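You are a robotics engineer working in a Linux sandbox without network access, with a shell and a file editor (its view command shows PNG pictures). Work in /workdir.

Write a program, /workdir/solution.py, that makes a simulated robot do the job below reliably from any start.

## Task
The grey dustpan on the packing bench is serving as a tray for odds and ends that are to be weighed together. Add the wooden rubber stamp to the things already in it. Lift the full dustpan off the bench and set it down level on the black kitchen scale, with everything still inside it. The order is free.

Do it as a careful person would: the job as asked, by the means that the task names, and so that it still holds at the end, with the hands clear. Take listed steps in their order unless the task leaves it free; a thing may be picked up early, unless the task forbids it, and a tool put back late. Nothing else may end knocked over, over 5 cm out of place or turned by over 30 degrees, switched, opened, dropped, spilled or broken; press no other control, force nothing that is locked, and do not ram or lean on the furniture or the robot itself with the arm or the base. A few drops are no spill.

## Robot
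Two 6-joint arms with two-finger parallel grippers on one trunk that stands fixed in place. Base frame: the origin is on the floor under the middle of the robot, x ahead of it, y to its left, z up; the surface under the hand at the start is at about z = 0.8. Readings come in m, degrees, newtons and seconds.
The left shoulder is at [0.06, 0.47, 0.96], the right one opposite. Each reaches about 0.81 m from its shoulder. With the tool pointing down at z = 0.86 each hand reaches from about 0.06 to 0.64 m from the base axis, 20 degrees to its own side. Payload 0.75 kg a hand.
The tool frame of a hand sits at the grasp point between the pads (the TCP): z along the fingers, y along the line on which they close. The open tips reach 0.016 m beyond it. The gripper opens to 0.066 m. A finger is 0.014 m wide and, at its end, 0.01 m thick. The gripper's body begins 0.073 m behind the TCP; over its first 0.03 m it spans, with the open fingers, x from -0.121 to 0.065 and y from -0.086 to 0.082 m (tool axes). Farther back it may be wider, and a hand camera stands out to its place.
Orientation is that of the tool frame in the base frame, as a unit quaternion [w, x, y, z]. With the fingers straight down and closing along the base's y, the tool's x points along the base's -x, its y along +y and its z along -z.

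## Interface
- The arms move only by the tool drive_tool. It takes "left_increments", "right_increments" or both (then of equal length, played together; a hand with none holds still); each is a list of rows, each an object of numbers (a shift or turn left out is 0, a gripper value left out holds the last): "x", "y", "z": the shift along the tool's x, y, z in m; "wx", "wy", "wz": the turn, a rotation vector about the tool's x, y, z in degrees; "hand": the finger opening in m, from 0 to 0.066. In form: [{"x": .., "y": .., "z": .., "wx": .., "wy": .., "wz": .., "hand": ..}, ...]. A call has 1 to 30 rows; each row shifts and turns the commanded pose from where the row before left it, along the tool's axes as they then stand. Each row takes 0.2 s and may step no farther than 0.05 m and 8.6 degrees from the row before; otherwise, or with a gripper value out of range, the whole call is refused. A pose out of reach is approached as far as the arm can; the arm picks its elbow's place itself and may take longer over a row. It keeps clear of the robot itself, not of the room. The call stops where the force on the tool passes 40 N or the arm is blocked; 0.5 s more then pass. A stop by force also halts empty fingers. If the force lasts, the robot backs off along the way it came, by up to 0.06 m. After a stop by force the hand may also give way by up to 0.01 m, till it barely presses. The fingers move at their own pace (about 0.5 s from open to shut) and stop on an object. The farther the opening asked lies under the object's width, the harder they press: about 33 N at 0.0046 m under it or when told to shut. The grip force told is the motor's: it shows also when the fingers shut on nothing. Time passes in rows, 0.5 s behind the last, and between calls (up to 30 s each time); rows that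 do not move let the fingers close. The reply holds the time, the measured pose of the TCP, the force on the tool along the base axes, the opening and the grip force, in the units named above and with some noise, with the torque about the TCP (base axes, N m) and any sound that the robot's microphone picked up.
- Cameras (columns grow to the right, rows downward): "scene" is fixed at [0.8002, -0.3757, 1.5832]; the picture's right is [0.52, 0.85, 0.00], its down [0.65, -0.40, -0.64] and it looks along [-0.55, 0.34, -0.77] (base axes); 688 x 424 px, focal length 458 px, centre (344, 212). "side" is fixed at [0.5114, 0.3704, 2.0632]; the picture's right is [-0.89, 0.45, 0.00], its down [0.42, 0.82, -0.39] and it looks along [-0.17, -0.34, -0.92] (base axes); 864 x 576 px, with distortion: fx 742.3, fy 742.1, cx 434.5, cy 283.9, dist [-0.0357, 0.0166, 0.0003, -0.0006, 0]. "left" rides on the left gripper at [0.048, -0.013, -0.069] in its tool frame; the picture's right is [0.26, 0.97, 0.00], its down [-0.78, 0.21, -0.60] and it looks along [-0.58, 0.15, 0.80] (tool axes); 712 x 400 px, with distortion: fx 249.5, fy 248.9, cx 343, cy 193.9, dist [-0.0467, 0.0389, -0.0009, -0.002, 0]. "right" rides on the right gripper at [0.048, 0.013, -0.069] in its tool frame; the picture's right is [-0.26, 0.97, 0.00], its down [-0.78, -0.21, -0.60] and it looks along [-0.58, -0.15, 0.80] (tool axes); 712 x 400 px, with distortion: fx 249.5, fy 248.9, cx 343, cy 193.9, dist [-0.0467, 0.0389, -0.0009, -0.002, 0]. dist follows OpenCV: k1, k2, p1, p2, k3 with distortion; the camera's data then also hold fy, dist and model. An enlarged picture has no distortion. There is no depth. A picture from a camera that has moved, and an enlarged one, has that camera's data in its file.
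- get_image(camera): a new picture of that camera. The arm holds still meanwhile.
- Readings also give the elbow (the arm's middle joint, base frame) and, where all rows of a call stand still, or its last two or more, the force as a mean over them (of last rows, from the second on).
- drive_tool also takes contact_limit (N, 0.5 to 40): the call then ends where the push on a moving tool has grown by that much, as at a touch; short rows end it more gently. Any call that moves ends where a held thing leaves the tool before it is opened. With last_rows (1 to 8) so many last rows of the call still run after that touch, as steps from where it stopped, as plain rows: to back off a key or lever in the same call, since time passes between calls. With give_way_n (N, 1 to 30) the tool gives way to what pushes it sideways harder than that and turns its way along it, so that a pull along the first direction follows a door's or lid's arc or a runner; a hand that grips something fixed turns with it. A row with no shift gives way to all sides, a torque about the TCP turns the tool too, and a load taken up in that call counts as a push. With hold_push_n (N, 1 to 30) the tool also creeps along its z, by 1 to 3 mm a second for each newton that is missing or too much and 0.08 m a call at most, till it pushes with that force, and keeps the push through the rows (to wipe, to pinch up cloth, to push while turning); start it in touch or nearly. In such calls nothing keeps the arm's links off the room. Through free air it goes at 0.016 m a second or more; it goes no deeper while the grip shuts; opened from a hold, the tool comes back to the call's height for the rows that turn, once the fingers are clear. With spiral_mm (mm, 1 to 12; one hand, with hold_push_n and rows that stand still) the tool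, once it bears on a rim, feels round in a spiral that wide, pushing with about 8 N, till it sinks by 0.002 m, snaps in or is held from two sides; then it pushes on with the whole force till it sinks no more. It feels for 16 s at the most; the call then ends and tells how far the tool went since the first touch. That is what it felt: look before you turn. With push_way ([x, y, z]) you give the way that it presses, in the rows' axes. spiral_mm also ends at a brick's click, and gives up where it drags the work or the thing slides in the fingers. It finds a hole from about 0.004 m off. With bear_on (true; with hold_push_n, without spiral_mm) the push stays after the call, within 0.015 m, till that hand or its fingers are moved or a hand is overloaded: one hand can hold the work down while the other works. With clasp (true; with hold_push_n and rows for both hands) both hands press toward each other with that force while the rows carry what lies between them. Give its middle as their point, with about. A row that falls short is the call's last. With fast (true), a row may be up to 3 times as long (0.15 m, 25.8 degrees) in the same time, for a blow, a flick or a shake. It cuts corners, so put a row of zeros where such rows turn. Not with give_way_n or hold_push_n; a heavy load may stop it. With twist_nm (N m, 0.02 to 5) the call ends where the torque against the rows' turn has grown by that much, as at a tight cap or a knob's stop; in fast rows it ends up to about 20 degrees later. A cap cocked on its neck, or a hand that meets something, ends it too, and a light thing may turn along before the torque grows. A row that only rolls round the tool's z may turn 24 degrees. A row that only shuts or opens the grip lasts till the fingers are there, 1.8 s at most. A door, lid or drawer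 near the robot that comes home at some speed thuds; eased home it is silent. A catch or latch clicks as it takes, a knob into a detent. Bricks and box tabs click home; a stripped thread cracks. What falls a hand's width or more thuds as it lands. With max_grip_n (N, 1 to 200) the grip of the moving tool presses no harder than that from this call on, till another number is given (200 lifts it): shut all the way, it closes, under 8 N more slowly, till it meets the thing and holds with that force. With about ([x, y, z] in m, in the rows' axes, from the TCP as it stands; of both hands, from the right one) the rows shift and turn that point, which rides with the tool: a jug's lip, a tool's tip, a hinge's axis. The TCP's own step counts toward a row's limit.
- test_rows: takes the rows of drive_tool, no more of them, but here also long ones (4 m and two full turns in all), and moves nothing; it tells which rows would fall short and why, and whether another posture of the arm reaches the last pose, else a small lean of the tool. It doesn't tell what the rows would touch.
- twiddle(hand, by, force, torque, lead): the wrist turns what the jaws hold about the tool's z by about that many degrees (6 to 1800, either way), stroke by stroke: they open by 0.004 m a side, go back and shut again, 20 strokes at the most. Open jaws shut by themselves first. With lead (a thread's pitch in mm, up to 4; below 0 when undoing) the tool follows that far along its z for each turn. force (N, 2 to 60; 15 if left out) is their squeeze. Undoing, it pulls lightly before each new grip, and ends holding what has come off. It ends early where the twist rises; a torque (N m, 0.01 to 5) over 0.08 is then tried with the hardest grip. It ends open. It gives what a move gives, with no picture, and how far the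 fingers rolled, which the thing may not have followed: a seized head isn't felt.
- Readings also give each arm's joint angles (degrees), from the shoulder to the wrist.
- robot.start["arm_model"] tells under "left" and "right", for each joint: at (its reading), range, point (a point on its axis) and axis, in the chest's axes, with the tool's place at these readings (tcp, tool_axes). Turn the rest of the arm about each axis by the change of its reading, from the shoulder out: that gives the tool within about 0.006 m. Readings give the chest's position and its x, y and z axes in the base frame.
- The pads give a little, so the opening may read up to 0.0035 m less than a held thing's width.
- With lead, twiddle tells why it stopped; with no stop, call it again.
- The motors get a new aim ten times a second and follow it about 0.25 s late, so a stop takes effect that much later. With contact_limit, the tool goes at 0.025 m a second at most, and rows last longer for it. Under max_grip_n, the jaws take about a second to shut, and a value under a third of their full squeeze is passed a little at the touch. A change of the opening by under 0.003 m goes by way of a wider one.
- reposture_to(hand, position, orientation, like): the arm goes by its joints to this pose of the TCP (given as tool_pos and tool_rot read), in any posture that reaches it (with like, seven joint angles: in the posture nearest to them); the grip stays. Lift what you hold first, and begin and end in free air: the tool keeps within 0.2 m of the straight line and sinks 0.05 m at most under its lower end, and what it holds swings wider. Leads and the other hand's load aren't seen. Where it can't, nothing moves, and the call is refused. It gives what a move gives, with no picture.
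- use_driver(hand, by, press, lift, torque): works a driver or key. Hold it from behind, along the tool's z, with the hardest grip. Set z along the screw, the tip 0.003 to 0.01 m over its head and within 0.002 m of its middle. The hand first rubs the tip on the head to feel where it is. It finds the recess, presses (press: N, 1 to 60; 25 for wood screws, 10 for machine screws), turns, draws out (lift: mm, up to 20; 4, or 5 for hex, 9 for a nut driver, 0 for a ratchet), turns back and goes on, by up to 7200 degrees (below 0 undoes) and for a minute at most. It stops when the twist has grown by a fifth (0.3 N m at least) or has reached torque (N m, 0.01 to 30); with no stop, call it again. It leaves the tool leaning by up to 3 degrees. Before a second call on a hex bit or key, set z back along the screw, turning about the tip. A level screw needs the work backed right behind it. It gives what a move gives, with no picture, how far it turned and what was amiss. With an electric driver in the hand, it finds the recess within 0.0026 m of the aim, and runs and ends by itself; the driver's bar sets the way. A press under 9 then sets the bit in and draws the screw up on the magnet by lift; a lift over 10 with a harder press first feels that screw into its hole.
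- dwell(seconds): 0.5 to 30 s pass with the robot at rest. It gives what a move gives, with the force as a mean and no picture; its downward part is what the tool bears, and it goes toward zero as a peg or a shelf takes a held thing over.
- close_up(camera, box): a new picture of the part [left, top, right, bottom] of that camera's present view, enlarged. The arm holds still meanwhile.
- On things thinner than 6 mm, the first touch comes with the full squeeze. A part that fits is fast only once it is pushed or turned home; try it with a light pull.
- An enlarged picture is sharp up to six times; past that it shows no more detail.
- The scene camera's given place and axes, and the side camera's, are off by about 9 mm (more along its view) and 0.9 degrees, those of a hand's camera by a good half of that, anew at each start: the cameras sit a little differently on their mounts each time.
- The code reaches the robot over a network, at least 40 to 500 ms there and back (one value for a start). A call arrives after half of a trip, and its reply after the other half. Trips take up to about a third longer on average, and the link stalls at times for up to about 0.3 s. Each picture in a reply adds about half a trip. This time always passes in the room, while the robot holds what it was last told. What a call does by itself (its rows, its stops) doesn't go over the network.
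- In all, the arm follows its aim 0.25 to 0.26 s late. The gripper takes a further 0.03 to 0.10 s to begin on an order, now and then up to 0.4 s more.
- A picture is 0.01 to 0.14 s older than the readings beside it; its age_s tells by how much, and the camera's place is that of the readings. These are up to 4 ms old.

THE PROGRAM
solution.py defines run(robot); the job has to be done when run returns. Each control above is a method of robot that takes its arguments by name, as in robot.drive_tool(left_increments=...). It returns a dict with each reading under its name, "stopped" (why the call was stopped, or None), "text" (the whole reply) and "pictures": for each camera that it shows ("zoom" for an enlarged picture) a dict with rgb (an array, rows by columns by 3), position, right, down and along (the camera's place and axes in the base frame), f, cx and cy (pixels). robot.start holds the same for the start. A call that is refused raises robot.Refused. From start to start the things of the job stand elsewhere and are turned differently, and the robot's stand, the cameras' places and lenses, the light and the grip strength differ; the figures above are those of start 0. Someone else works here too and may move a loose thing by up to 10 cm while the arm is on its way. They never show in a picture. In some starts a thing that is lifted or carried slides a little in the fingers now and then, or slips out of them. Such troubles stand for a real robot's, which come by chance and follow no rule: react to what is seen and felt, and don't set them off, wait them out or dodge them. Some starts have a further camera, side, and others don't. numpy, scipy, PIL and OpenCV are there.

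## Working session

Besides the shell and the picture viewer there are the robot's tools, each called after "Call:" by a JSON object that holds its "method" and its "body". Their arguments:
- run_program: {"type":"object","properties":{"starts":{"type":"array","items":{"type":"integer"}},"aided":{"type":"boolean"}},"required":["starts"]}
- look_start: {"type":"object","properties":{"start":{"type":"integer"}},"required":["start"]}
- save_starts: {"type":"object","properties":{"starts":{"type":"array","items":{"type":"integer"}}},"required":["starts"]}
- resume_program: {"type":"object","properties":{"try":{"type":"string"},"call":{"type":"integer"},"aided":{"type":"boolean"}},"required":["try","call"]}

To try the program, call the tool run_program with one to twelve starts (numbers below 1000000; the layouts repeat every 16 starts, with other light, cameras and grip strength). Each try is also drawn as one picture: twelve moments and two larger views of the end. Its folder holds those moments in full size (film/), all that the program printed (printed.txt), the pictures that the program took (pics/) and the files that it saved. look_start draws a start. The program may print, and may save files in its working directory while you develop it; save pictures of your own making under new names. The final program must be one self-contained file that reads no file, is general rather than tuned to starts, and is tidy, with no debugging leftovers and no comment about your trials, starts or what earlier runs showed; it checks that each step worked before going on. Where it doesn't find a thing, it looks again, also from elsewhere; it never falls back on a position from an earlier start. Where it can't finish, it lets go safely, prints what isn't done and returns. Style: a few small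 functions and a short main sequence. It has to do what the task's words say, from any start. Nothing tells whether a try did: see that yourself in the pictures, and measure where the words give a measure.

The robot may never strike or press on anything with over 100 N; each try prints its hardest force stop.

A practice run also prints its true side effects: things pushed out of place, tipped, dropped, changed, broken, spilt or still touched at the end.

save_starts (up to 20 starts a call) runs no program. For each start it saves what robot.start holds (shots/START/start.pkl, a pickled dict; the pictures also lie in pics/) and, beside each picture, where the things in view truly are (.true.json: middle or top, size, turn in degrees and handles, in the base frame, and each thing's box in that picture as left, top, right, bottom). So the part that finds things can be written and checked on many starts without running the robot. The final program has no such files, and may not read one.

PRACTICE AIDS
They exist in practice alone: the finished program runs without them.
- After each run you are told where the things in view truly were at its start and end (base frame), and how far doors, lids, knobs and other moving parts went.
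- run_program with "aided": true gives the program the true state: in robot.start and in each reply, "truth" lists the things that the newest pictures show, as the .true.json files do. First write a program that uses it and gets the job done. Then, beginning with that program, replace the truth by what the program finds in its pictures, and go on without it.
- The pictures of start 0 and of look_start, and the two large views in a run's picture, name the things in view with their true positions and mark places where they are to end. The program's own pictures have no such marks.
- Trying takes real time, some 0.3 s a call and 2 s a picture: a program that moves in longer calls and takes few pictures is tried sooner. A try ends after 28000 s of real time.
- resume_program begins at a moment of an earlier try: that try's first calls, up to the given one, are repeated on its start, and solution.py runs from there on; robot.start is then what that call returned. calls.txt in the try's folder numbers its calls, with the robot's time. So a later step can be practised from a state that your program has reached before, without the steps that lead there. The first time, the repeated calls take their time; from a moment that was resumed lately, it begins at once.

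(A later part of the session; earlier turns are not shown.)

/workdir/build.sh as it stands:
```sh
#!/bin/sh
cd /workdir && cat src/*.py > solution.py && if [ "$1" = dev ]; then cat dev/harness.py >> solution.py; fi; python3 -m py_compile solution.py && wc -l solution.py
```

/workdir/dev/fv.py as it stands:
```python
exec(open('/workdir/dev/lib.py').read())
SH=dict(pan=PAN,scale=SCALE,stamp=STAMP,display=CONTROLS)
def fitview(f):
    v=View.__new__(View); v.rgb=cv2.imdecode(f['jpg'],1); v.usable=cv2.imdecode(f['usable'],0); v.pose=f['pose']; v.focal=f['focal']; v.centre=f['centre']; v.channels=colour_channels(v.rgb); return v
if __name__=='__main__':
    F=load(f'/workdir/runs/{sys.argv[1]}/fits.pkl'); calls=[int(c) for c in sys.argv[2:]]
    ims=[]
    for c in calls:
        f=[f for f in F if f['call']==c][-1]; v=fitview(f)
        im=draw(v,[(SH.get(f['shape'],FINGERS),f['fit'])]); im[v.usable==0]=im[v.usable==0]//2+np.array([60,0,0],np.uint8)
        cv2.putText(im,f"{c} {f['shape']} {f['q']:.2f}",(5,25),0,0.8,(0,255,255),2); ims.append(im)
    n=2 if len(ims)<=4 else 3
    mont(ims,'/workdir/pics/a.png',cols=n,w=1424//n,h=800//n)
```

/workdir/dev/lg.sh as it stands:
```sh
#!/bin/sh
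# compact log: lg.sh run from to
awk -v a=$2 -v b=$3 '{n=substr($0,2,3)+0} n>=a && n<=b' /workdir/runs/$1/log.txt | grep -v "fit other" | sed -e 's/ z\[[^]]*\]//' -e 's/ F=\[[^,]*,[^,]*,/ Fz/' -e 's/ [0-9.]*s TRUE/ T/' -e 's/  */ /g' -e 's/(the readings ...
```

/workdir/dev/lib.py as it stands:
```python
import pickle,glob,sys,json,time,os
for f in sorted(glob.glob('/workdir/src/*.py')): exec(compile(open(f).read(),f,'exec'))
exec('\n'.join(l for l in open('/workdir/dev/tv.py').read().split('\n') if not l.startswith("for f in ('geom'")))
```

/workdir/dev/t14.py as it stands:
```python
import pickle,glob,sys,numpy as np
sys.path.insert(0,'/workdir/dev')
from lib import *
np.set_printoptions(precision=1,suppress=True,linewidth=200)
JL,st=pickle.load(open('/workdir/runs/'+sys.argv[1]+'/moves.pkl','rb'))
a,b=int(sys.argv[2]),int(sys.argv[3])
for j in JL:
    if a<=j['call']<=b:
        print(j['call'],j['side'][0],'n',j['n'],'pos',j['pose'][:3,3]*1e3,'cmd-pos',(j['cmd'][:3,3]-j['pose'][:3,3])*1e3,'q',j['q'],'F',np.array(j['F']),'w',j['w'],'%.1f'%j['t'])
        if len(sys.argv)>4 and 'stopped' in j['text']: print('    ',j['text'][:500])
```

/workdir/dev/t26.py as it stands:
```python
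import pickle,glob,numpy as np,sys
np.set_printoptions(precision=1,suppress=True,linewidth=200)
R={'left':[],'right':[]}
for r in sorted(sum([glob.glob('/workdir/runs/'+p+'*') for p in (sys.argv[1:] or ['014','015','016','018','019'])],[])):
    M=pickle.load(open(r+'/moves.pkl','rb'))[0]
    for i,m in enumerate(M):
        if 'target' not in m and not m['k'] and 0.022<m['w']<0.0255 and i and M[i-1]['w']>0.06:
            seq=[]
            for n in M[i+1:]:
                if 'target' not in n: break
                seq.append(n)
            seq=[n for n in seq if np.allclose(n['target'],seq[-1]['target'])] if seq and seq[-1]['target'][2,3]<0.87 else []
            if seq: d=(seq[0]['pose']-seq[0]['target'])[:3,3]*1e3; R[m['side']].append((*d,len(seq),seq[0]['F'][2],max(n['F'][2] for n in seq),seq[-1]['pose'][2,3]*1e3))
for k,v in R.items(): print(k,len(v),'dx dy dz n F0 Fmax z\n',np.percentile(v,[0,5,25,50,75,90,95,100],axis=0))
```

Call:
{"method": "run_program", "body": {"starts": [138,141,142,143,144,140], "aided": true}}

```text
start 138: the program ran to its end; ended at 325 s after 133 calls; force stops 0; side effects: none; picture: runs/020_start138/film.png
truly, at the start (base frame, m): rubber stamp middle [0.472, -0.15, 0.839], turned 140.0 degrees; dustpan top [0.4, 0.087, 0.805], turned 0.0 degrees; dustpan middle [0.362, 0.087, 0.832], turned 0.0 degrees; kitchen scale pan top [0.375, -0.332, 0.824], turned 0.0 degrees; empty tape core middle [0.4, 0.147, 0.828], turned -90.0 degrees; marker pen middle [0.425, 0.037, 0.813], turned -90.0 degrees; kitchen scale middle [0.375, -0.35, 0.812], turned 0.0 degrees; fragile label middle [0.548, -0.097, 0.801], turned -90.0 degrees; heavy label middle [0.621, -0.097, 0.801], turned -90.0 degrees; label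 backing sheet middle [0.585, -0.15, 0.8], turned -90.0 degrees; kitchen scale tare button middle [0.453, -0.456, 0.825], slid to -0.0 (shut 0.0, open 0.002); sponge middle [0.57, 0.29, 0.816]; this way up label middle [0.548, -0.203, 0.801], turned -90.0 degrees; spare tape roll middle [0.705, 0.06, 0.824], turned -90.0 degrees; packing slip middle [0.56, -0.362, 0.8]; checked label middle [0.621, -0.203, 0.801], turned -90.0 degrees
truly, at the end (base frame, m): rubber stamp middle [0.362, -0.328, 0.867], turned 77.0 degrees; dustpan top [0.379, -0.308, 0.829], turned -2.0 degrees; dustpan middle [0.341, -0.306, 0.856], turned -2.0 degrees; kitchen scale pan top [0.375, -0.332, 0.824], turned 0.0 degrees; marker pen middle [0.4, -0.359, 0.837], turned -93.0 degrees; kitchen scale middle [0.375, -0.35, 0.812], turned 0.0 degrees; kitchen scale tare button middle [0.453, -0.456, 0.825], slid to -0.0 (shut 0.0, open 0.002); empty tape core middle [0.381, -0.248, 0.852], turned -92.0 degrees
truly, parts that move: kitchen scale tare button slides from 0 (shut) to 2 (open) mm: -0 at the start, -0 to -0 on the way, -0 at the end
Looking again, since the stamp is not where it was seen.
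Looking again, since the dustpan seems to have been moved.
Done: the dustpan is on the scale, with the stamp and its other things in it.

start 141: the program ran to its end; ended at 377 s after 198 calls; force stops 0; side effects: none; picture: runs/020_start141/film.png
truly, at the start (base frame, m): rubber stamp middle [0.468, -0.076, 0.839], turned 114.0 degrees; dustpan top [0.4, 0.137, 0.805], turned 0.0 degrees; dustpan middle [0.362, 0.137, 0.832], turned 0.0 degrees; kitchen scale pan top [0.375, -0.282, 0.824], turned 0.0 degrees; marker pen middle [0.425, 0.087, 0.813], turned -90.0 degrees; empty tape core middle [0.4, 0.197, 0.828], turned -90.0 degrees; kitchen scale middle [0.375, -0.3, 0.812], turned 0.0 degrees; this way up label middle [0.548, -0.153, 0.801], turned -90.0 degrees; kitchen scale tare button middle [0.453, -0.406, 0.825], slid to -0.0 (shut 0.0, open 0.002); fragile label middle [0.548, -0.047, 0.801], turned -90.0 degrees; packing slip middle [0.56, -0.312, 0.8]; label backing sheet middle [0.585, -0.1, 0.8], turned -90.0 degrees; checked label middle [0.621, -0.153, 0.801], turned -90.0 degrees; heavy label middle [0.621, -0.047, 0.801], turned -90.0 degrees
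truly, at the end (base frame, m): rubber stamp middle [0.365, -0.293, 0.867], turned 98.0 degrees; dustpan top [0.376, -0.26, 0.829], turned 0.0 degrees; dustpan middle [0.338, -0.259, 0.856], turned 0.0 degrees; kitchen scale pan top [0.375, -0.282, 0.824], turned 0.0 degrees; marker pen middle [0.393, -0.31, 0.836], turned -89.0 degrees; kitchen scale tare button middle [0.453, -0.406, 0.825], slid to -0.0 (shut 0.0, open 0.002); kitchen scale middle [0.375, -0.3, 0.812], turned 0.0 degrees; empty tape core middle [0.374, -0.199, 0.852], turned -90.0 degrees
truly, parts that move: kitchen scale tare button slides from 0 (shut) to 2 (open) mm: -0 at the start, -0 to -0 on the way, -0 at the end; top desk pedestal drawer slides from 0 (shut) to 455 (open) mm: 0 at the start, 0 to 0 on the way, 0 at the end
Looking again, since the stamp seems to have been moved.
Looking again, since the dustpan seems to have been moved.
Done: the dustpan is on the scale, with the stamp and its other things in it.

start 142: the program ran to its end; ended at 377 s after 185 calls; force stops 0; side effects: none; picture: runs/020_start142/film.png
truly, at the start (base frame, m): rubber stamp middle [0.427, -0.045, 0.839], turned -162.0 degrees; dustpan top [0.4, 0.137, 0.805], turned 0.0 degrees; dustpan middle [0.362, 0.137, 0.832], turned 0.0 degrees; kitchen scale pan top [0.375, -0.282, 0.824], turned 0.0 degrees; empty tape core middle [0.4, 0.198, 0.828], turned -90.0 degrees; marker pen middle [0.425, 0.087, 0.813], turned -90.0 degrees; fragile label middle [0.548, -0.047, 0.801], turned -90.0 degrees; kitchen scale middle [0.375, -0.3, 0.812], turned 0.0 degrees; sponge middle [0.57, 0.34, 0.816]; heavy label middle [0.621, -0.047, 0.801], turned -90.0 degrees; label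 backing sheet middle [0.585, -0.1, 0.8], turned -90.0 degrees; this way up label middle [0.548, -0.153, 0.801], turned -90.0 degrees; spare tape roll middle [0.705, 0.11, 0.824], turned -90.0 degrees; kitchen scale tare button middle [0.453, -0.406, 0.825], slid to -0.0 (shut 0.0, open 0.002)
truly, at the end (base frame, m): rubber stamp middle [0.357, -0.28, 0.867], turned -88.0 degrees; dustpan top [0.372, -0.257, 0.829], turned -1.0 degrees; dustpan middle [0.335, -0.257, 0.856], turned -1.0 degrees; kitchen scale pan top [0.375, -0.282, 0.824], turned 0.0 degrees; marker pen middle [0.398, -0.308, 0.837], turned -90.0 degrees; kitchen scale tare button middle [0.453, -0.406, 0.825], slid to -0.0 (shut 0.0, open 0.002); kitchen scale middle [0.375, -0.3, 0.812], turned 0.0 degrees; empty tape core middle [0.372, -0.197, 0.852], turned -90.0 degrees
truly, parts that move: kitchen scale tare button slides from 0 (shut) to 2 (open) mm: -0 at the start, -0 to -0 on the way, -0 at the end; top desk pedestal drawer slides from 0 (shut) to 455 (open) mm: 0 at the start, 0 to 0 on the way, 0 at the end
Looking again, since the stamp seems to have been moved.
Looking again, since the fingers missed the dustpan.
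Done: the dustpan is on the scale, with the stamp and its other things in it.

start 143: the program ran to its end; ended at 415 s after 202 calls; force stops 0; side effects: none; picture: runs/020_start143/film.png
truly, at the start (base frame, m): rubber stamp middle [0.428, -0.045, 0.839], turned -38.0 degrees; dustpan top [0.4, 0.187, 0.805], turned 0.0 degrees; dustpan middle [0.362, 0.187, 0.832], turned 0.0 degrees; kitchen scale pan top [0.375, -0.232, 0.824], turned 0.0 degrees; kitchen scale middle [0.375, -0.25, 0.812], turned 0.0 degrees; empty tape core middle [0.4, 0.248, 0.828], turned -90.0 degrees; marker pen middle [0.425, 0.137, 0.813], turned -90.0 degrees; this way up label middle [0.548, -0.103, 0.801], turned -90.0 degrees; fragile label middle [0.548, 0.003, 0.801], turned -90.0 degrees; label backing sheet middle [0.585, -0.05, 0.8], turned -90.0 degrees; kitchen scale tare button middle [0.453, -0.356, 0.825], slid to -0.0 (shut 0.0, open 0.002); packing slip middle [0.56, -0.262, 0.8]; checked label middle [0.621, -0.103, 0.801], turned -90.0 degrees; heavy label middle [0.621, 0.003, 0.801], turned -90.0 degrees; sponge middle [0.57, 0.39, 0.816]; packing slip middle [0.56, -0.425, 0.8]
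truly, at the end (base frame, m): rubber stamp middle [0.368, -0.237, 0.867], turned -87.0 degrees; dustpan top [0.376, -0.207, 0.829], turned 0.0 degrees; dustpan middle [0.339, -0.207, 0.856], turned 0.0 degrees; kitchen scale pan top [0.375, -0.232, 0.824], turned 0.0 degrees; kitchen scale tare button middle [0.453, -0.356, 0.825], slid to -0.0 (shut 0.0, open 0.002); marker pen middle [0.395, -0.253, 0.836], turned -88.0 degrees; kitchen scale middle [0.375, -0.25, 0.812], turned 0.0 degrees
truly, parts that move: kitchen scale tare button slides from 0 (shut) to 2 (open) mm: -0 at the start, -0 to -0 on the way, -0 at the end
Looking again, since the stamp seems to have been moved.
Looking again, since the dustpan seems to have been moved.
Looking again, since the dustpan slid in the fingers.
Done: the dustpan is on the scale, with the stamp and its other things in it.

start 144: the program ran to its end; ended at 370 s after 164 calls; force stops 0; side effects: none; picture: runs/020_start144/film.png
truly, at the start (base frame, m): rubber stamp middle [0.363, -0.114, 0.839], turned -146.0 degrees; dustpan top [0.4, 0.137, 0.805], turned 0.0 degrees; dustpan middle [0.362, 0.137, 0.832], turned 0.0 degrees; kitchen scale pan top [0.375, -0.282, 0.824], turned 0.0 degrees; marker pen middle [0.425, 0.087, 0.813], turned -90.0 degrees; empty tape core middle [0.4, 0.197, 0.828], turned -90.0 degrees; kitchen scale middle [0.375, -0.3, 0.812], turned 0.0 degrees; fragile label middle [0.548, -0.047, 0.801], turned -90.0 degrees; this way up label middle [0.548, -0.153, 0.801], turned -90.0 degrees; kitchen scale tare button middle [0.453, -0.406, 0.825], slid to -0.0 (shut 0.0, open 0.002); label backing sheet middle [0.585, -0.1, 0.8], turned -90.0 degrees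; heavy label middle [0.621, -0.047, 0.801], turned -90.0 degrees; packing slip middle [0.56, -0.312, 0.8]; checked label middle [0.621, -0.153, 0.801], turned -90.0 degrees; sponge middle [0.57, 0.34, 0.816]; spare tape roll middle [0.705, 0.11, 0.824], turned -90.0 degrees
truly, at the end (base frame, m): rubber stamp middle [0.37, -0.292, 0.867], turned -87.0 degrees; dustpan top [0.378, -0.265, 0.829], turned 1.0 degrees; dustpan middle [0.34, -0.266, 0.856], turned 1.0 degrees; kitchen scale pan top [0.375, -0.282, 0.824], turned 0.0 degrees; marker pen middle [0.394, -0.313, 0.836], turned -87.0 degrees; kitchen scale tare button middle [0.453, -0.406, 0.825], slid to -0.0 (shut 0.0, open 0.002); kitchen scale middle [0.375, -0.3, 0.812], turned 0.0 degrees; empty tape core middle [0.373, -0.205, 0.852], turned -89.0 degrees
truly, parts that move: kitchen scale tare button slides from 0 (shut) to 2 (open) mm: -0 at the start, -0 to -0 on the way, -0 at the end
Looking again, since the stamp seems to have been moved.
Looking again, since the dustpan seems to have been moved.
Done: the dustpan is on the scale, with the stamp and its other things in it.

start 140: the program ran to its end; ended at 339 s after 165 calls; force stops 0; side effects: none; picture: runs/020_start140/film.png
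truly, at the start (base frame, m): rubber stamp middle [0.481, -0.05, 0.839], turned -86.0 degrees; dustpan top [0.4, 0.137, 0.805], turned 0.0 degrees; dustpan middle [0.362, 0.137, 0.832], turned 0.0 degrees; kitchen scale pan top [0.375, -0.282, 0.824], turned 0.0 degrees; empty tape core middle [0.4, 0.198, 0.828], turned -90.0 degrees; marker pen middle [0.425, 0.087, 0.813], turned -90.0 degrees; kitchen scale middle [0.375, -0.3, 0.812], turned 0.0 degrees; kitchen scale tare button middle [0.453, -0.406, 0.825], slid to -0.0 (shut 0.0, open 0.002); fragile label middle [0.548, -0.047, 0.801], turned -90.0 degrees; this way up label middle [0.548, -0.153, 0.801], turned -90.0 degrees; packing slip middle [0.56, -0.312, 0.8]; label backing sheet middle [0.585, -0.1, 0.8], turned -90.0 degrees; heavy label middle [0.621, -0.047, 0.801], turned -90.0 degrees; sponge middle [0.57, 0.34, 0.816]; checked label middle [0.621, -0.153, 0.801], turned -90.0 degrees; spare tape roll middle [0.705, 0.11, 0.824], turned -90.0 degrees
truly, at the end (base frame, m): rubber stamp middle [0.363, -0.283, 0.867], turned -86.0 degrees; dustpan top [0.378, -0.256, 0.829], turned -2.0 degrees; dustpan middle [0.34, -0.255, 0.856], turned -2.0 degrees; kitchen scale pan top [0.375, -0.282, 0.824], turned 0.0 degrees; marker pen middle [0.401, -0.306, 0.837], turned -91.0 degrees; kitchen scale tare button middle [0.453, -0.406, 0.825], slid to -0.0 (shut 0.0, open 0.002); kitchen scale middle [0.375, -0.3, 0.812], turned 0.0 degrees; empty tape core middle [0.378, -0.195, 0.852], turned -91.0 degrees
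truly, parts that move: kitchen scale tare button slides from 0 (shut) to 2 (open) mm: -0 at the start, -0 to -0 on the way, -0 at the end
Looking again, since the stamp seems to have been moved.
Looking again, since the dustpan seems to have been moved.
Done: the dustpan is on the scale, with the stamp and its other things in it.
```

```bash
cd /workdir && python3 dev/sm.py 020 && python3 dev/t26.py 020 && grep -n "missed\|slid" -B14 runs/020_start142/log.txt | cut -c1-230 | head -40; grep -n "slid" -B14 runs/020_start143/log.txt | cut -c1-230
```

```text
020_start138 [133 317.2] RRRR pan0.20 scale0.37 stamp0.44 stampH0.03 panH0.66  tilt 3
     [ 17  51.0] PRINT  the stamp is not where it was seen.
     [ 70 180.2] PRINT  the dustpan seems to have been moved.
020_start140 [165 333.2] RRLLR pan0.22 scale0.26 stamp0.00 stampH0.62 panH0.53  tilt 1
     [ 17  44.3] PRINT  the stamp seems to have been moved.
     [ 68 153.2] PRINT  the dustpan seems to have been moved.
020_start141 [198 371.1] RRLLRR pan0.29 scale0.51 stamp0.03 stampH0.66 panH0.63  tilt 2
     [ 17  45.3] PRINT  the stamp seems to have been moved.
     [ 67 150.8] PRINT  the dustpan seems to have been moved.
020_start142 [185 371.4] LLLLR pan0.43 scale0.39 stamp0.00 stampH0.66 panH0.60  tilt 3
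     [ 17  47.1] PRINT  the stamp seems to have been moved.
     [ 82 187.6] PRINT  the fingers missed the dustpan.
020_start143 [202 408.8] LLLLRR pan0.23 scale0.27 stamp0.04 stampH0.66 panH0.51  tilt 4 its 56
     [ 17  44.9] PRINT  the stamp seems to have been moved.
     [ 73 169.5] PRINT  the dustpan seems to have been moved.
     [139 297.2] PRINT  the dustpan slid in the fingers.
020_start144 [164 363.2] RRLLR pan0.28 scale0.22 stamp0.06 stampH0.64 panH0.62  tilt 1
     [ 17  44.2] PRINT  the stamp seems to have been moved.
     [ 68 164.0] PRINT  the dustpan seems to have been moved.
left 6 dx dy dz n F0 Fmax z
 [[ -0.7  -2.2  -0.3   1.    4.2   4.2 821. ]
 [ -0.7  -2.   -0.2   1.    4.4   4.4 821.9]
 [ -0.4  -1.    0.4   1.    5.2   5.2 825.5]
 [  0.7   0.3   0.7   1.    5.9   5.9 828.4]
 [  1.7   1.2   1.    1.    6.6   6.6 834.2]
 [  2.8   2.2   5.    1.5   7.2   7.2 840. ]
 [  3.2   2.5   7.    1.8   7.5   7.5 841.8]
 [  3.5   2.9   9.    2.    7.7   7.7 843.7]]
right 8 dx dy dz n F0 Fmax z
 [[ -2.8  -5.9  -3.1   1.    2.7   2.7 814.5]
 [ -2.7  -5.7  -2.8   1.    3.2   3.2 815.4]
 [ -1.8  -4.3  -2.1   1.8   4.2   4.2 817.2]
 [ -0.4  -3.5  -1.2   2.    4.7   4.7 821. ]
 [  1.   -1.7  -0.2   2.    6.    6.  825.4]
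 [  1.2  -0.6   0.4   2.    7.    7.  834.8]
 [  1.3  -0.1   0.7   2.    7.8   7.8 842.6]
 [  1.4   0.4   0.9   2.    8.5   8.5 850.4]]
84-[ 70 168.2] left move (234 211 963 | -11.7 -11.8 -88.6) n=1 miss=[-0.8  1.9 -0.2  1.  -0.2  0.3] w=0.0658 g=0.1 F=[-6.7, 9.4, -2.0]
85-[ 71 168.2]   fit other left q=0.86  d[ 6  3 -3  1  0  0] 1.2s
86-[ 71 168.2]   fit pan left q=0.60 (323 142 816 | 1.6 -5.6 -2.0) d[ 7  6 16  2 -6 -3] 1.5s TRUE top[0.4, 0.137, 0.805] yaw 0.0 tilt 0 z[0.8, 0.864] h[0.243, 0.137, 0.849]
87-[ 72 168.2]   fit pan scene q=0.47 (322 138 790 | -0.4 -3.7 0.5) d[15 -8  2  1 -4  0] 0.8s TRUE top[0.4, 0.137, 0.805] yaw 0.0 tilt 0 z[0.8, 0.864] h[0.243, 0.137, 0.849]
88-[ 72 168.2]   fit pan scene q=0.43 (323 140 789 | -0.7 -0.4 1.4) d[17 -6  1  0 -1  1] 0.4s TRUE top[0.4, 0.137, 0.805] yaw 0.0 tilt 0 z[0.8, 0.864] h[0.243, 0.137, 0.849]
89-[ 74 174.9] left move (232 208 939 | -6.4 -14.8 -92.2) n=2 miss=[-0.3 -0.6 -1.1 -0.2 -0.1 -0.2] w=0.0658 g=0.0 F=[0.6, -2.1, 6.7]
90-[ 75 174.9]   fit other left q=0.87  d[ 6  3 -2  1  0  0] 0.9s
91-[ 75 174.9]   fit pan left q=0.70 (318 138 835 | -3.3 -6.1 -2.4) d[-5 -3 18 -5  0 -1] 1.4s TRUE top[0.4, 0.137, 0.805] yaw 0.0 tilt 0 z[0.8, 0.864] h[0.243, 0.137, 0.849]
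92-[ 77 179.4] left move (229 208 927 | -9.9 -19.0 -92.3) n=2 miss=[-0.   0.1 -2.1  0.   0.2  0.2] w=0.0658 g=0.1 F=[5.2, -9.4, -3.2]
93-[ 78 179.4]   fit other left q=0.87  d[ 6  3 -3  1  0  0] 1.0s
94-[ 78 179.4]   fit pan left q=0.69 (317 135 827 | -3.1 -6.5 -2.6) d[-1 -3 -7  0  0  0] 1.5s TRUE top[0.4, 0.137, 0.805] yaw 0.0 tilt 0 z[0.8, 0.864] h[0.243, 0.137, 0.849]
95-[ 79 183.2] left grip 0.024 moved=[-0.2  0.3  0.8 -0.2  0.   0.2] w=0.0238 g=0.0 F=[5.8, -7.8, -5.3]
96-[ 81 186.5] left move (236 180 844 | -9.4 -19.1 -92.5) n=2 miss=[-0.1 -0.8 -0.   0.2 -0.4 -0.1] w=0.0238 g=0.0 F=[1.2, 0.8, 5.2]
97-[ 82 187.6] left grip 0 moved=[-0.4  0.1 -0.6  0.1  0.1 -0.1] w=0.0000 g=25.4 F=[1.3, 2.2, 3.9]
98:[ 82 187.6] PRINT Looking again, since the fingers missed the dustpan.
159-[129 280.5]   fit other right q=0.88  d[-2 -4  7 -1  0  0] 1.0s
160-[129 280.5]   fit pan right q=0.67 (380 47 791 | 0.2 -1.0 -5.7) d[ 0  3 -2  0 -1 -1] 1.2s TRUE top[0.373, 0.051, 0.805] yaw -1.0 tilt 0 z[0.8, 0.864] h[0.217, 0.054, 0.849]
161-[130 284.4] right move (291 -6 895 | 10.4 -13.2 83.9) n=1 miss=[ 1.5 -1.4  2.7  0.1  0.  -0.4] w=0.0661 g=0.0 F=[1.9, 4.0, 5.5]
162-[131 284.4]   fit other right q=0.89  d[-2 -4  7 -1  0  1] 1.1s
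163-[131 284.4]   fit pan right q=0.65 (380 46 793 | 0.7 -0.7 -6.0) d[ 0 -1  1  0  0  0] 1.3s TRUE top[0.373, 0.051, 0.805] yaw -1.0 tilt 0 z[0.8, 0.864] h[0.217, 0.054, 0.849]
164-[132 288.3] right grip 0.024 moved=[-0.9  0.  -1.9 -0.1  0.1  0.1] w=0.0237 g=0.0 F=[1.8, 4.2, 6.7]
165-[134 291.5] right move (295 14 819 | 11.0 -13.3 83.5) n=2 miss=[ 0.7  0.6 -1.9  0.1  0.2 -0.2] w=0.0242 g=0.0 F=[-8.7, -18.2, 1.4]
166-[135 292.6] right grip 0 moved=[-1.1  1.3  0.  -0.1 -0.1  0.1] w=0.0027 g=33.3 F=[-6.1, -15.2, 3.5]
167-[135 292.6] FAULT scale 0.008 -0.078
168-[136 292.6]   fit pan scene q=0.74 (371 53 795 | 0.2 0.6 -4.1) d[ 4  0  3  0  0 -3] 1.0s TRUE top[0.377, 0.05, 0.806] yaw -3.0 tilt 1 z[0.798, 0.867] h[0.22, 0.06, 0.848]
169-[136 292.6]   fit pan scene q=0.74 (370 52 794 | 0.1 0.7 -4.1) d[ 4 -1  1  0  0 -3] 0.4s TRUE top[0.377, 0.05, 0.806] yaw -3.0 tilt 1 z[0.798, 0.867] h[0.22, 0.06, 0.848]
170-[138 297.2] right move (294 16 872 | 11.1 -13.2 83.5) n=2 miss=[-2.6 -0.8 -5.3 -0.6  0.4 -0. ] w=0.0023 g=33.0 F=[5.1, 11.3, -8.9]
171-[139 297.2]   fit pan scene q=0.78 (369 50 813 | 1.7 1.8 -3.8) d[  0  -1 -35   2   1   0] 0.8s TRUE top[0.373, 0.046, 0.821] yaw -3.0 tilt 2 z[0.811, 0.886] h[0.218, 0.054, 0.868]
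172-[139 297.2]   fit pan scene q=0.66 (377 57 830 | 0.6 0.1 -3.6) d[  8   6 -17   0  -1   0] 0.3s TRUE top[0.373, 0.046, 0.821] yaw -3.0 tilt 2 z[0.811, 0.886] h[0.218, 0.054, 0.868]
173:[139 297.2] PRINT Looking again, since the dustpan slid in the fingers.
```

```bash
cd /workdir && dev/lg.sh 020_start143 122 160 | cut -c1-220; python3 dev/t14.py 020_start143 130 142; python3 dev/fv.py 020_start143 131 136 139
```

```text
[122 267.7] right grip 0.066 moved=[-2.4 -1. -1.6 0.3 0. -0.5] w=0.0661 g=0.1 Fz 0.0]
[124 273.3] right move (288 -16 963 | 11.6 -11.9 88.0) n=1 miss=[ 2.7 -1.6 -4.9 -1.1 0. -0.5] w=0.0661 g=0.0 Fz -5.3]
[125 273.3] fit pan right q=0.72 (380 43 793 | -0.1 0.3 -5.2) d[ 9 -15 -7 0 0 -4] T top[0.373, 0.051, 0.805] yaw -1.0 tilt 0 h[0.217, 0.054, 0.849]
[126 273.3] fit pan scene q=0.83 (367 54 793 | 0.3 1.0 -1.5) d[0 1 1 0 0 0] T top[0.373, 0.051, 0.805] yaw -1.0 tilt 0 h[0.217, 0.054, 0.849]
[126 273.3] fit pan scene q=0.83 (367 53 793 | 0.2 1.0 -1.4) d[0 0 0 0 0 0] T top[0.373, 0.051, 0.805] yaw -1.0 tilt 0 h[0.217, 0.054, 0.849]
[128 280.5] right move (294 -16 923 | 11.2 -11.9 84.2) n=2 miss=[-0.3 1. -0.4 0.1 0.1 0.3] w=0.0661 g=0.0 Fz 5.5]
[129 280.5] fit pan right q=0.67 (380 47 791 | 0.2 -1.0 -5.7) d[ 0 3 -2 0 -1 -1] T top[0.373, 0.051, 0.805] yaw -1.0 tilt 0 h[0.217, 0.054, 0.849]
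[130 284.4] right move (291 -6 895 | 10.4 -13.2 83.9) n=1 miss=[ 1.5 -1.4 2.7 0.1 0. -0.4] w=0.0661 g=0.0 Fz 5.5]
[131 284.4] fit pan right q=0.65 (380 46 793 | 0.7 -0.7 -6.0) d[ 0 -1 1 0 0 0] T top[0.373, 0.051, 0.805] yaw -1.0 tilt 0 h[0.217, 0.054, 0.849]
[132 288.3] right grip 0.024 moved=[-0.9 0. -1.9 -0.1 0.1 0.1] w=0.0237 g=0.0 Fz 6.7]
[134 291.5] right move (295 14 819 | 11.0 -13.3 83.5) n=2 miss=[ 0.7 0.6 -1.9 0.1 0.2 -0.2] w=0.0242 g=0.0 Fz 1.4]
[135 292.6] right grip 0 moved=[-1.1 1.3 0. -0.1 -0.1 0.1] w=0.0027 g=33.3 Fz 3.5]
[135 292.6] FAULT scale 0.008 -0.078
[136 292.6] fit pan scene q=0.74 (371 53 795 | 0.2 0.6 -4.1) d[ 4 0 3 0 0 -3] T top[0.377, 0.05, 0.806] yaw -3.0 tilt 1 h[0.22, 0.06, 0.848]
[136 292.6] fit pan scene q=0.74 (370 52 794 | 0.1 0.7 -4.1) d[ 4 -1 1 0 0 -3] T top[0.377, 0.05, 0.806] yaw -3.0 tilt 1 h[0.22, 0.06, 0.848]
[138 297.2] right move (294 16 872 | 11.1 -13.2 83.5) n=2 miss=[-2.6 -0.8 -5.3 -0.6 0.4 -0. ] w=0.0023 g=33.0 Fz -8.9]
[139 297.2] fit pan scene q=0.78 (369 50 813 | 1.7 1.8 -3.8) d[ 0 -1 -35 2 1 0] T top[0.373, 0.046, 0.821] yaw -3.0 tilt 2 h[0.218, 0.054, 0.868]
[139 297.2] fit pan scene q=0.66 (377 57 830 | 0.6 0.1 -3.6) d[ 8 6 -17 0 -1 0] T top[0.373, 0.046, 0.821] yaw -3.0 tilt 2 h[0.218, 0.054, 0.868]
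[139 297.2] PRINT Looking again, since the dustpan slid in the fingers.
[141 303.4] after touch TRUE top[0.379, 0.053, 0.807] yaw -4.0 tilt 1 h[0.222, 0.062, 0.851]
[143 308.3] after touch TRUE top[0.379, 0.052, 0.805] yaw -4.0 tilt 0 h[0.223, 0.062, 0.849]
[143 308.3] right touch moved=[ 4.4 7.7 -16.9 2.7 -1.3 -0.3] w=0.0023 g=33.0 Fz 5.2] 
[144 309.7] right grip 0.0273 moved=[ 0.4 0.2 -0.4 0.1 -0.2 0.1] w=0.0274 g=0.0 Fz 3.7]
[148 318.1] right move (240 -470 1130 | 0.0 -30.0 0.0) n=2 miss=[-4.3 -2. 2.4 0.4 -0.3 -0.1] w=0.0274 g=0.1 Fz -9.7]
[149 318.1] fit pan scene q=0.83 (373 55 793 | 0.2 0.7 -4.1) d[ 4 5 -19 -2 -1 0] T top[0.379, 0.052, 0.805] yaw -4.0 tilt 0 h[0.223, 0.062, 0.849]
[149 318.1] fit pan scene q=0.75 (379 64 808 | 1.4 0.6 -4.7) d[10 13 -5 0 -1 -1] T top[0.379, 0.052, 0.805] yaw -4.0 tilt 0 h[0.223, 0.062, 0.849]
[150 318.1] fit scale scene q=0.77 (361 -264 782 | 2.5 1.8 -2.0) d[-14 60 -11 2 1 3] T yaw 0.0 tilt 0 c[0.375, -0.25, 0.812]
[150 318.1] fit scale scene q=0.27 (367 -311 793 | 0.6 0.3 -0.3) d[-8 13 0 0 0 4] T yaw 0.0 tilt 0 c[0.375, -0.25, 0.812]
[151 318.1] fit pan scene q=0.82 (372 55 793 | 0.1 0.7 -4.1) d[-4 -4 -7 0 1 0] T top[0.379, 0.052, 0.805] yaw -4.0 tilt 0 h[0.223, 0.062, 0.849]
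[152 318.1] fit stamp scene q=0.59 (349 9 835 | 0.1 -3.4 88.8) d[-2 1 -3 -1 -1 -1] T yaw -90.0 tilt 1 h[0.369, 0.023, 0.865]
[152 318.1] fit stamp scene q=0.59 (351 11 838 | 0.4 -3.3 88.6) d[ 0 3 0 -1 -1 -1] T yaw -90.0 tilt 1 h[0.369, 0.023, 0.865]
[152 318.1] plan right tool (293 25 828 | 11.2 -12.1 85.4) -> (290 -240 852 | 11.5 -11.9 87.4) place (372 -203 824 | 0.0 0.0 -2.0) 0.0s
[153 325.8] right grip 0.066 moved=[ 1.6 0.5 2.1 -0.1 -0.5 -0.5] w=0.0658 g=0.0 Fz -1.4]
[156 331.9] right move (290 -11 963 | 11.2 -12.1 85.4) n=2 miss=[ 0.6 0.9 -3.8 -0.4 0.5 0.1] w=0.0658 g=0.0 Fz -1.7]
[157 331.9] fit pan right q=0.69 (387 50 790 | 0.1 -1.0 -7.6) d[ 11 -9 -10 0 -1 -4] T top[0.379, 0.052, 0.805] yaw -4.0 tilt 0 h[0.223, 0.062, 0.849]
[158 331.9] fit pan scene q=0.82 (372 55 793 | 0.2 0.8 -4.1) d[0 0 0 0 0 0] T top[0.379, 0.052, 0.805] yaw -4.0 tilt 0 h[0.223, 0.062, 0.849]
[158 331.9] fit pan scene q=0.82 (373 55 793 | 0.1 0.7 -4.1) d[0 0 0 0 0 0] T top[0.379, 0.052, 0.805] yaw -4.0 tilt 0 h[0.223, 0.062, 0.849]
[160 339.6] right move (296 -6 918 | 10.1 -13.2 82.0) n=2 miss=[-0.5 0.1 0.1 -0.1 -0. 0.2] w=0.0658 g=0.1 Fz 6.2]
130 r n 3 pos [292.8  -7.5 897.6] cmd-pos [-2.6 -2.1 -8.9] q [ 61.4  26.9  84.7   6.   54.  -25.6] F [1.9 4.  5.5] w 0.0661 284.4
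132 r n 1 pos [291.9  -7.5 895.7] cmd-pos [-1.7 -2.1 -7. ] q [ 61.4  27.   84.9   6.2  53.8 -25.8] F [1.8 4.2 6.7] w 0.0237 288.3
133 r n 8 pos [295.7   9.1 817.2] cmd-pos [-3.2  2.6 -5.2] q [ 62.   36.7  84.4   7.   44.7 -26.1] F [ -7.5 -16.9   6.4] w 0.0237 290.6
134 r n 1 pos [295.4  14.9 817.3] cmd-pos [-3.8  2.1 -3.3] q [ 62.1  37.4  83.2   7.6  44.8 -26.5] F [ -8.7 -18.2   1.4] w 0.0242 291.5
135 r n 1 pos [294.3  16.2 817.3] cmd-pos [-2.7  0.8 -3.3] q [ 62.3  37.4  83.1   7.5  44.8 -26.3] F [ -6.1 -15.2   3.5] w 0.0027 292.6
137 r n 5 pos [290.6  12.  850.8] cmd-pos [ 1.4  5.  18.2] q [ 62.5  34.7  80.6   6.5  52.5 -25.1] F [-1.9 -5.7 -3.5] w 0.0023 296.1
138 r n 2 pos [291.7  15.4 867. ] cmd-pos [ 3.8  5.  23.7] q [ 62.5  33.1  80.3   6.7  52.6 -24.9] F [ 5.1 11.3 -8.9] w 0.0023 297.2
140 r n 20 pos [295.9  23.  851.9] cmd-pos [-0.4 -2.6 38.8] q [ 62.5  34.3  81.9   7.3  46.9 -25.7] F [0.7 3.7 4.4] w 0.0023 303.4
142 r n 20 pos [296.1  23.1 850.1] cmd-pos [-0.6 -2.7 40.6] q [ 62.4  34.4  82.    7.4  46.5 -25.7] F [3.5 6.9 5.2] w 0.0023 308.3
```

View /workdir/pics/a.png

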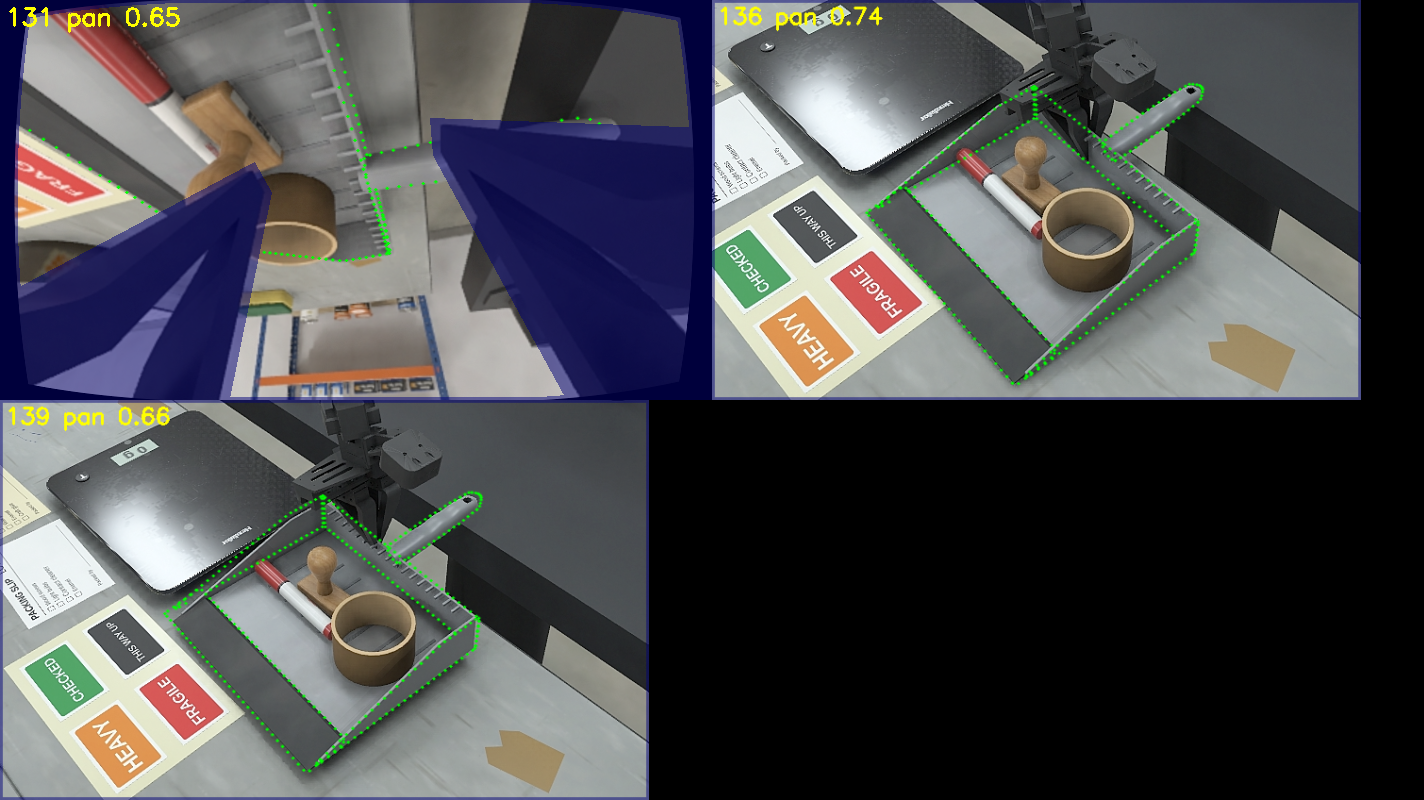

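```bash
cd /workdir && ./build.sh dev
```

```text
1040 solution.py
```

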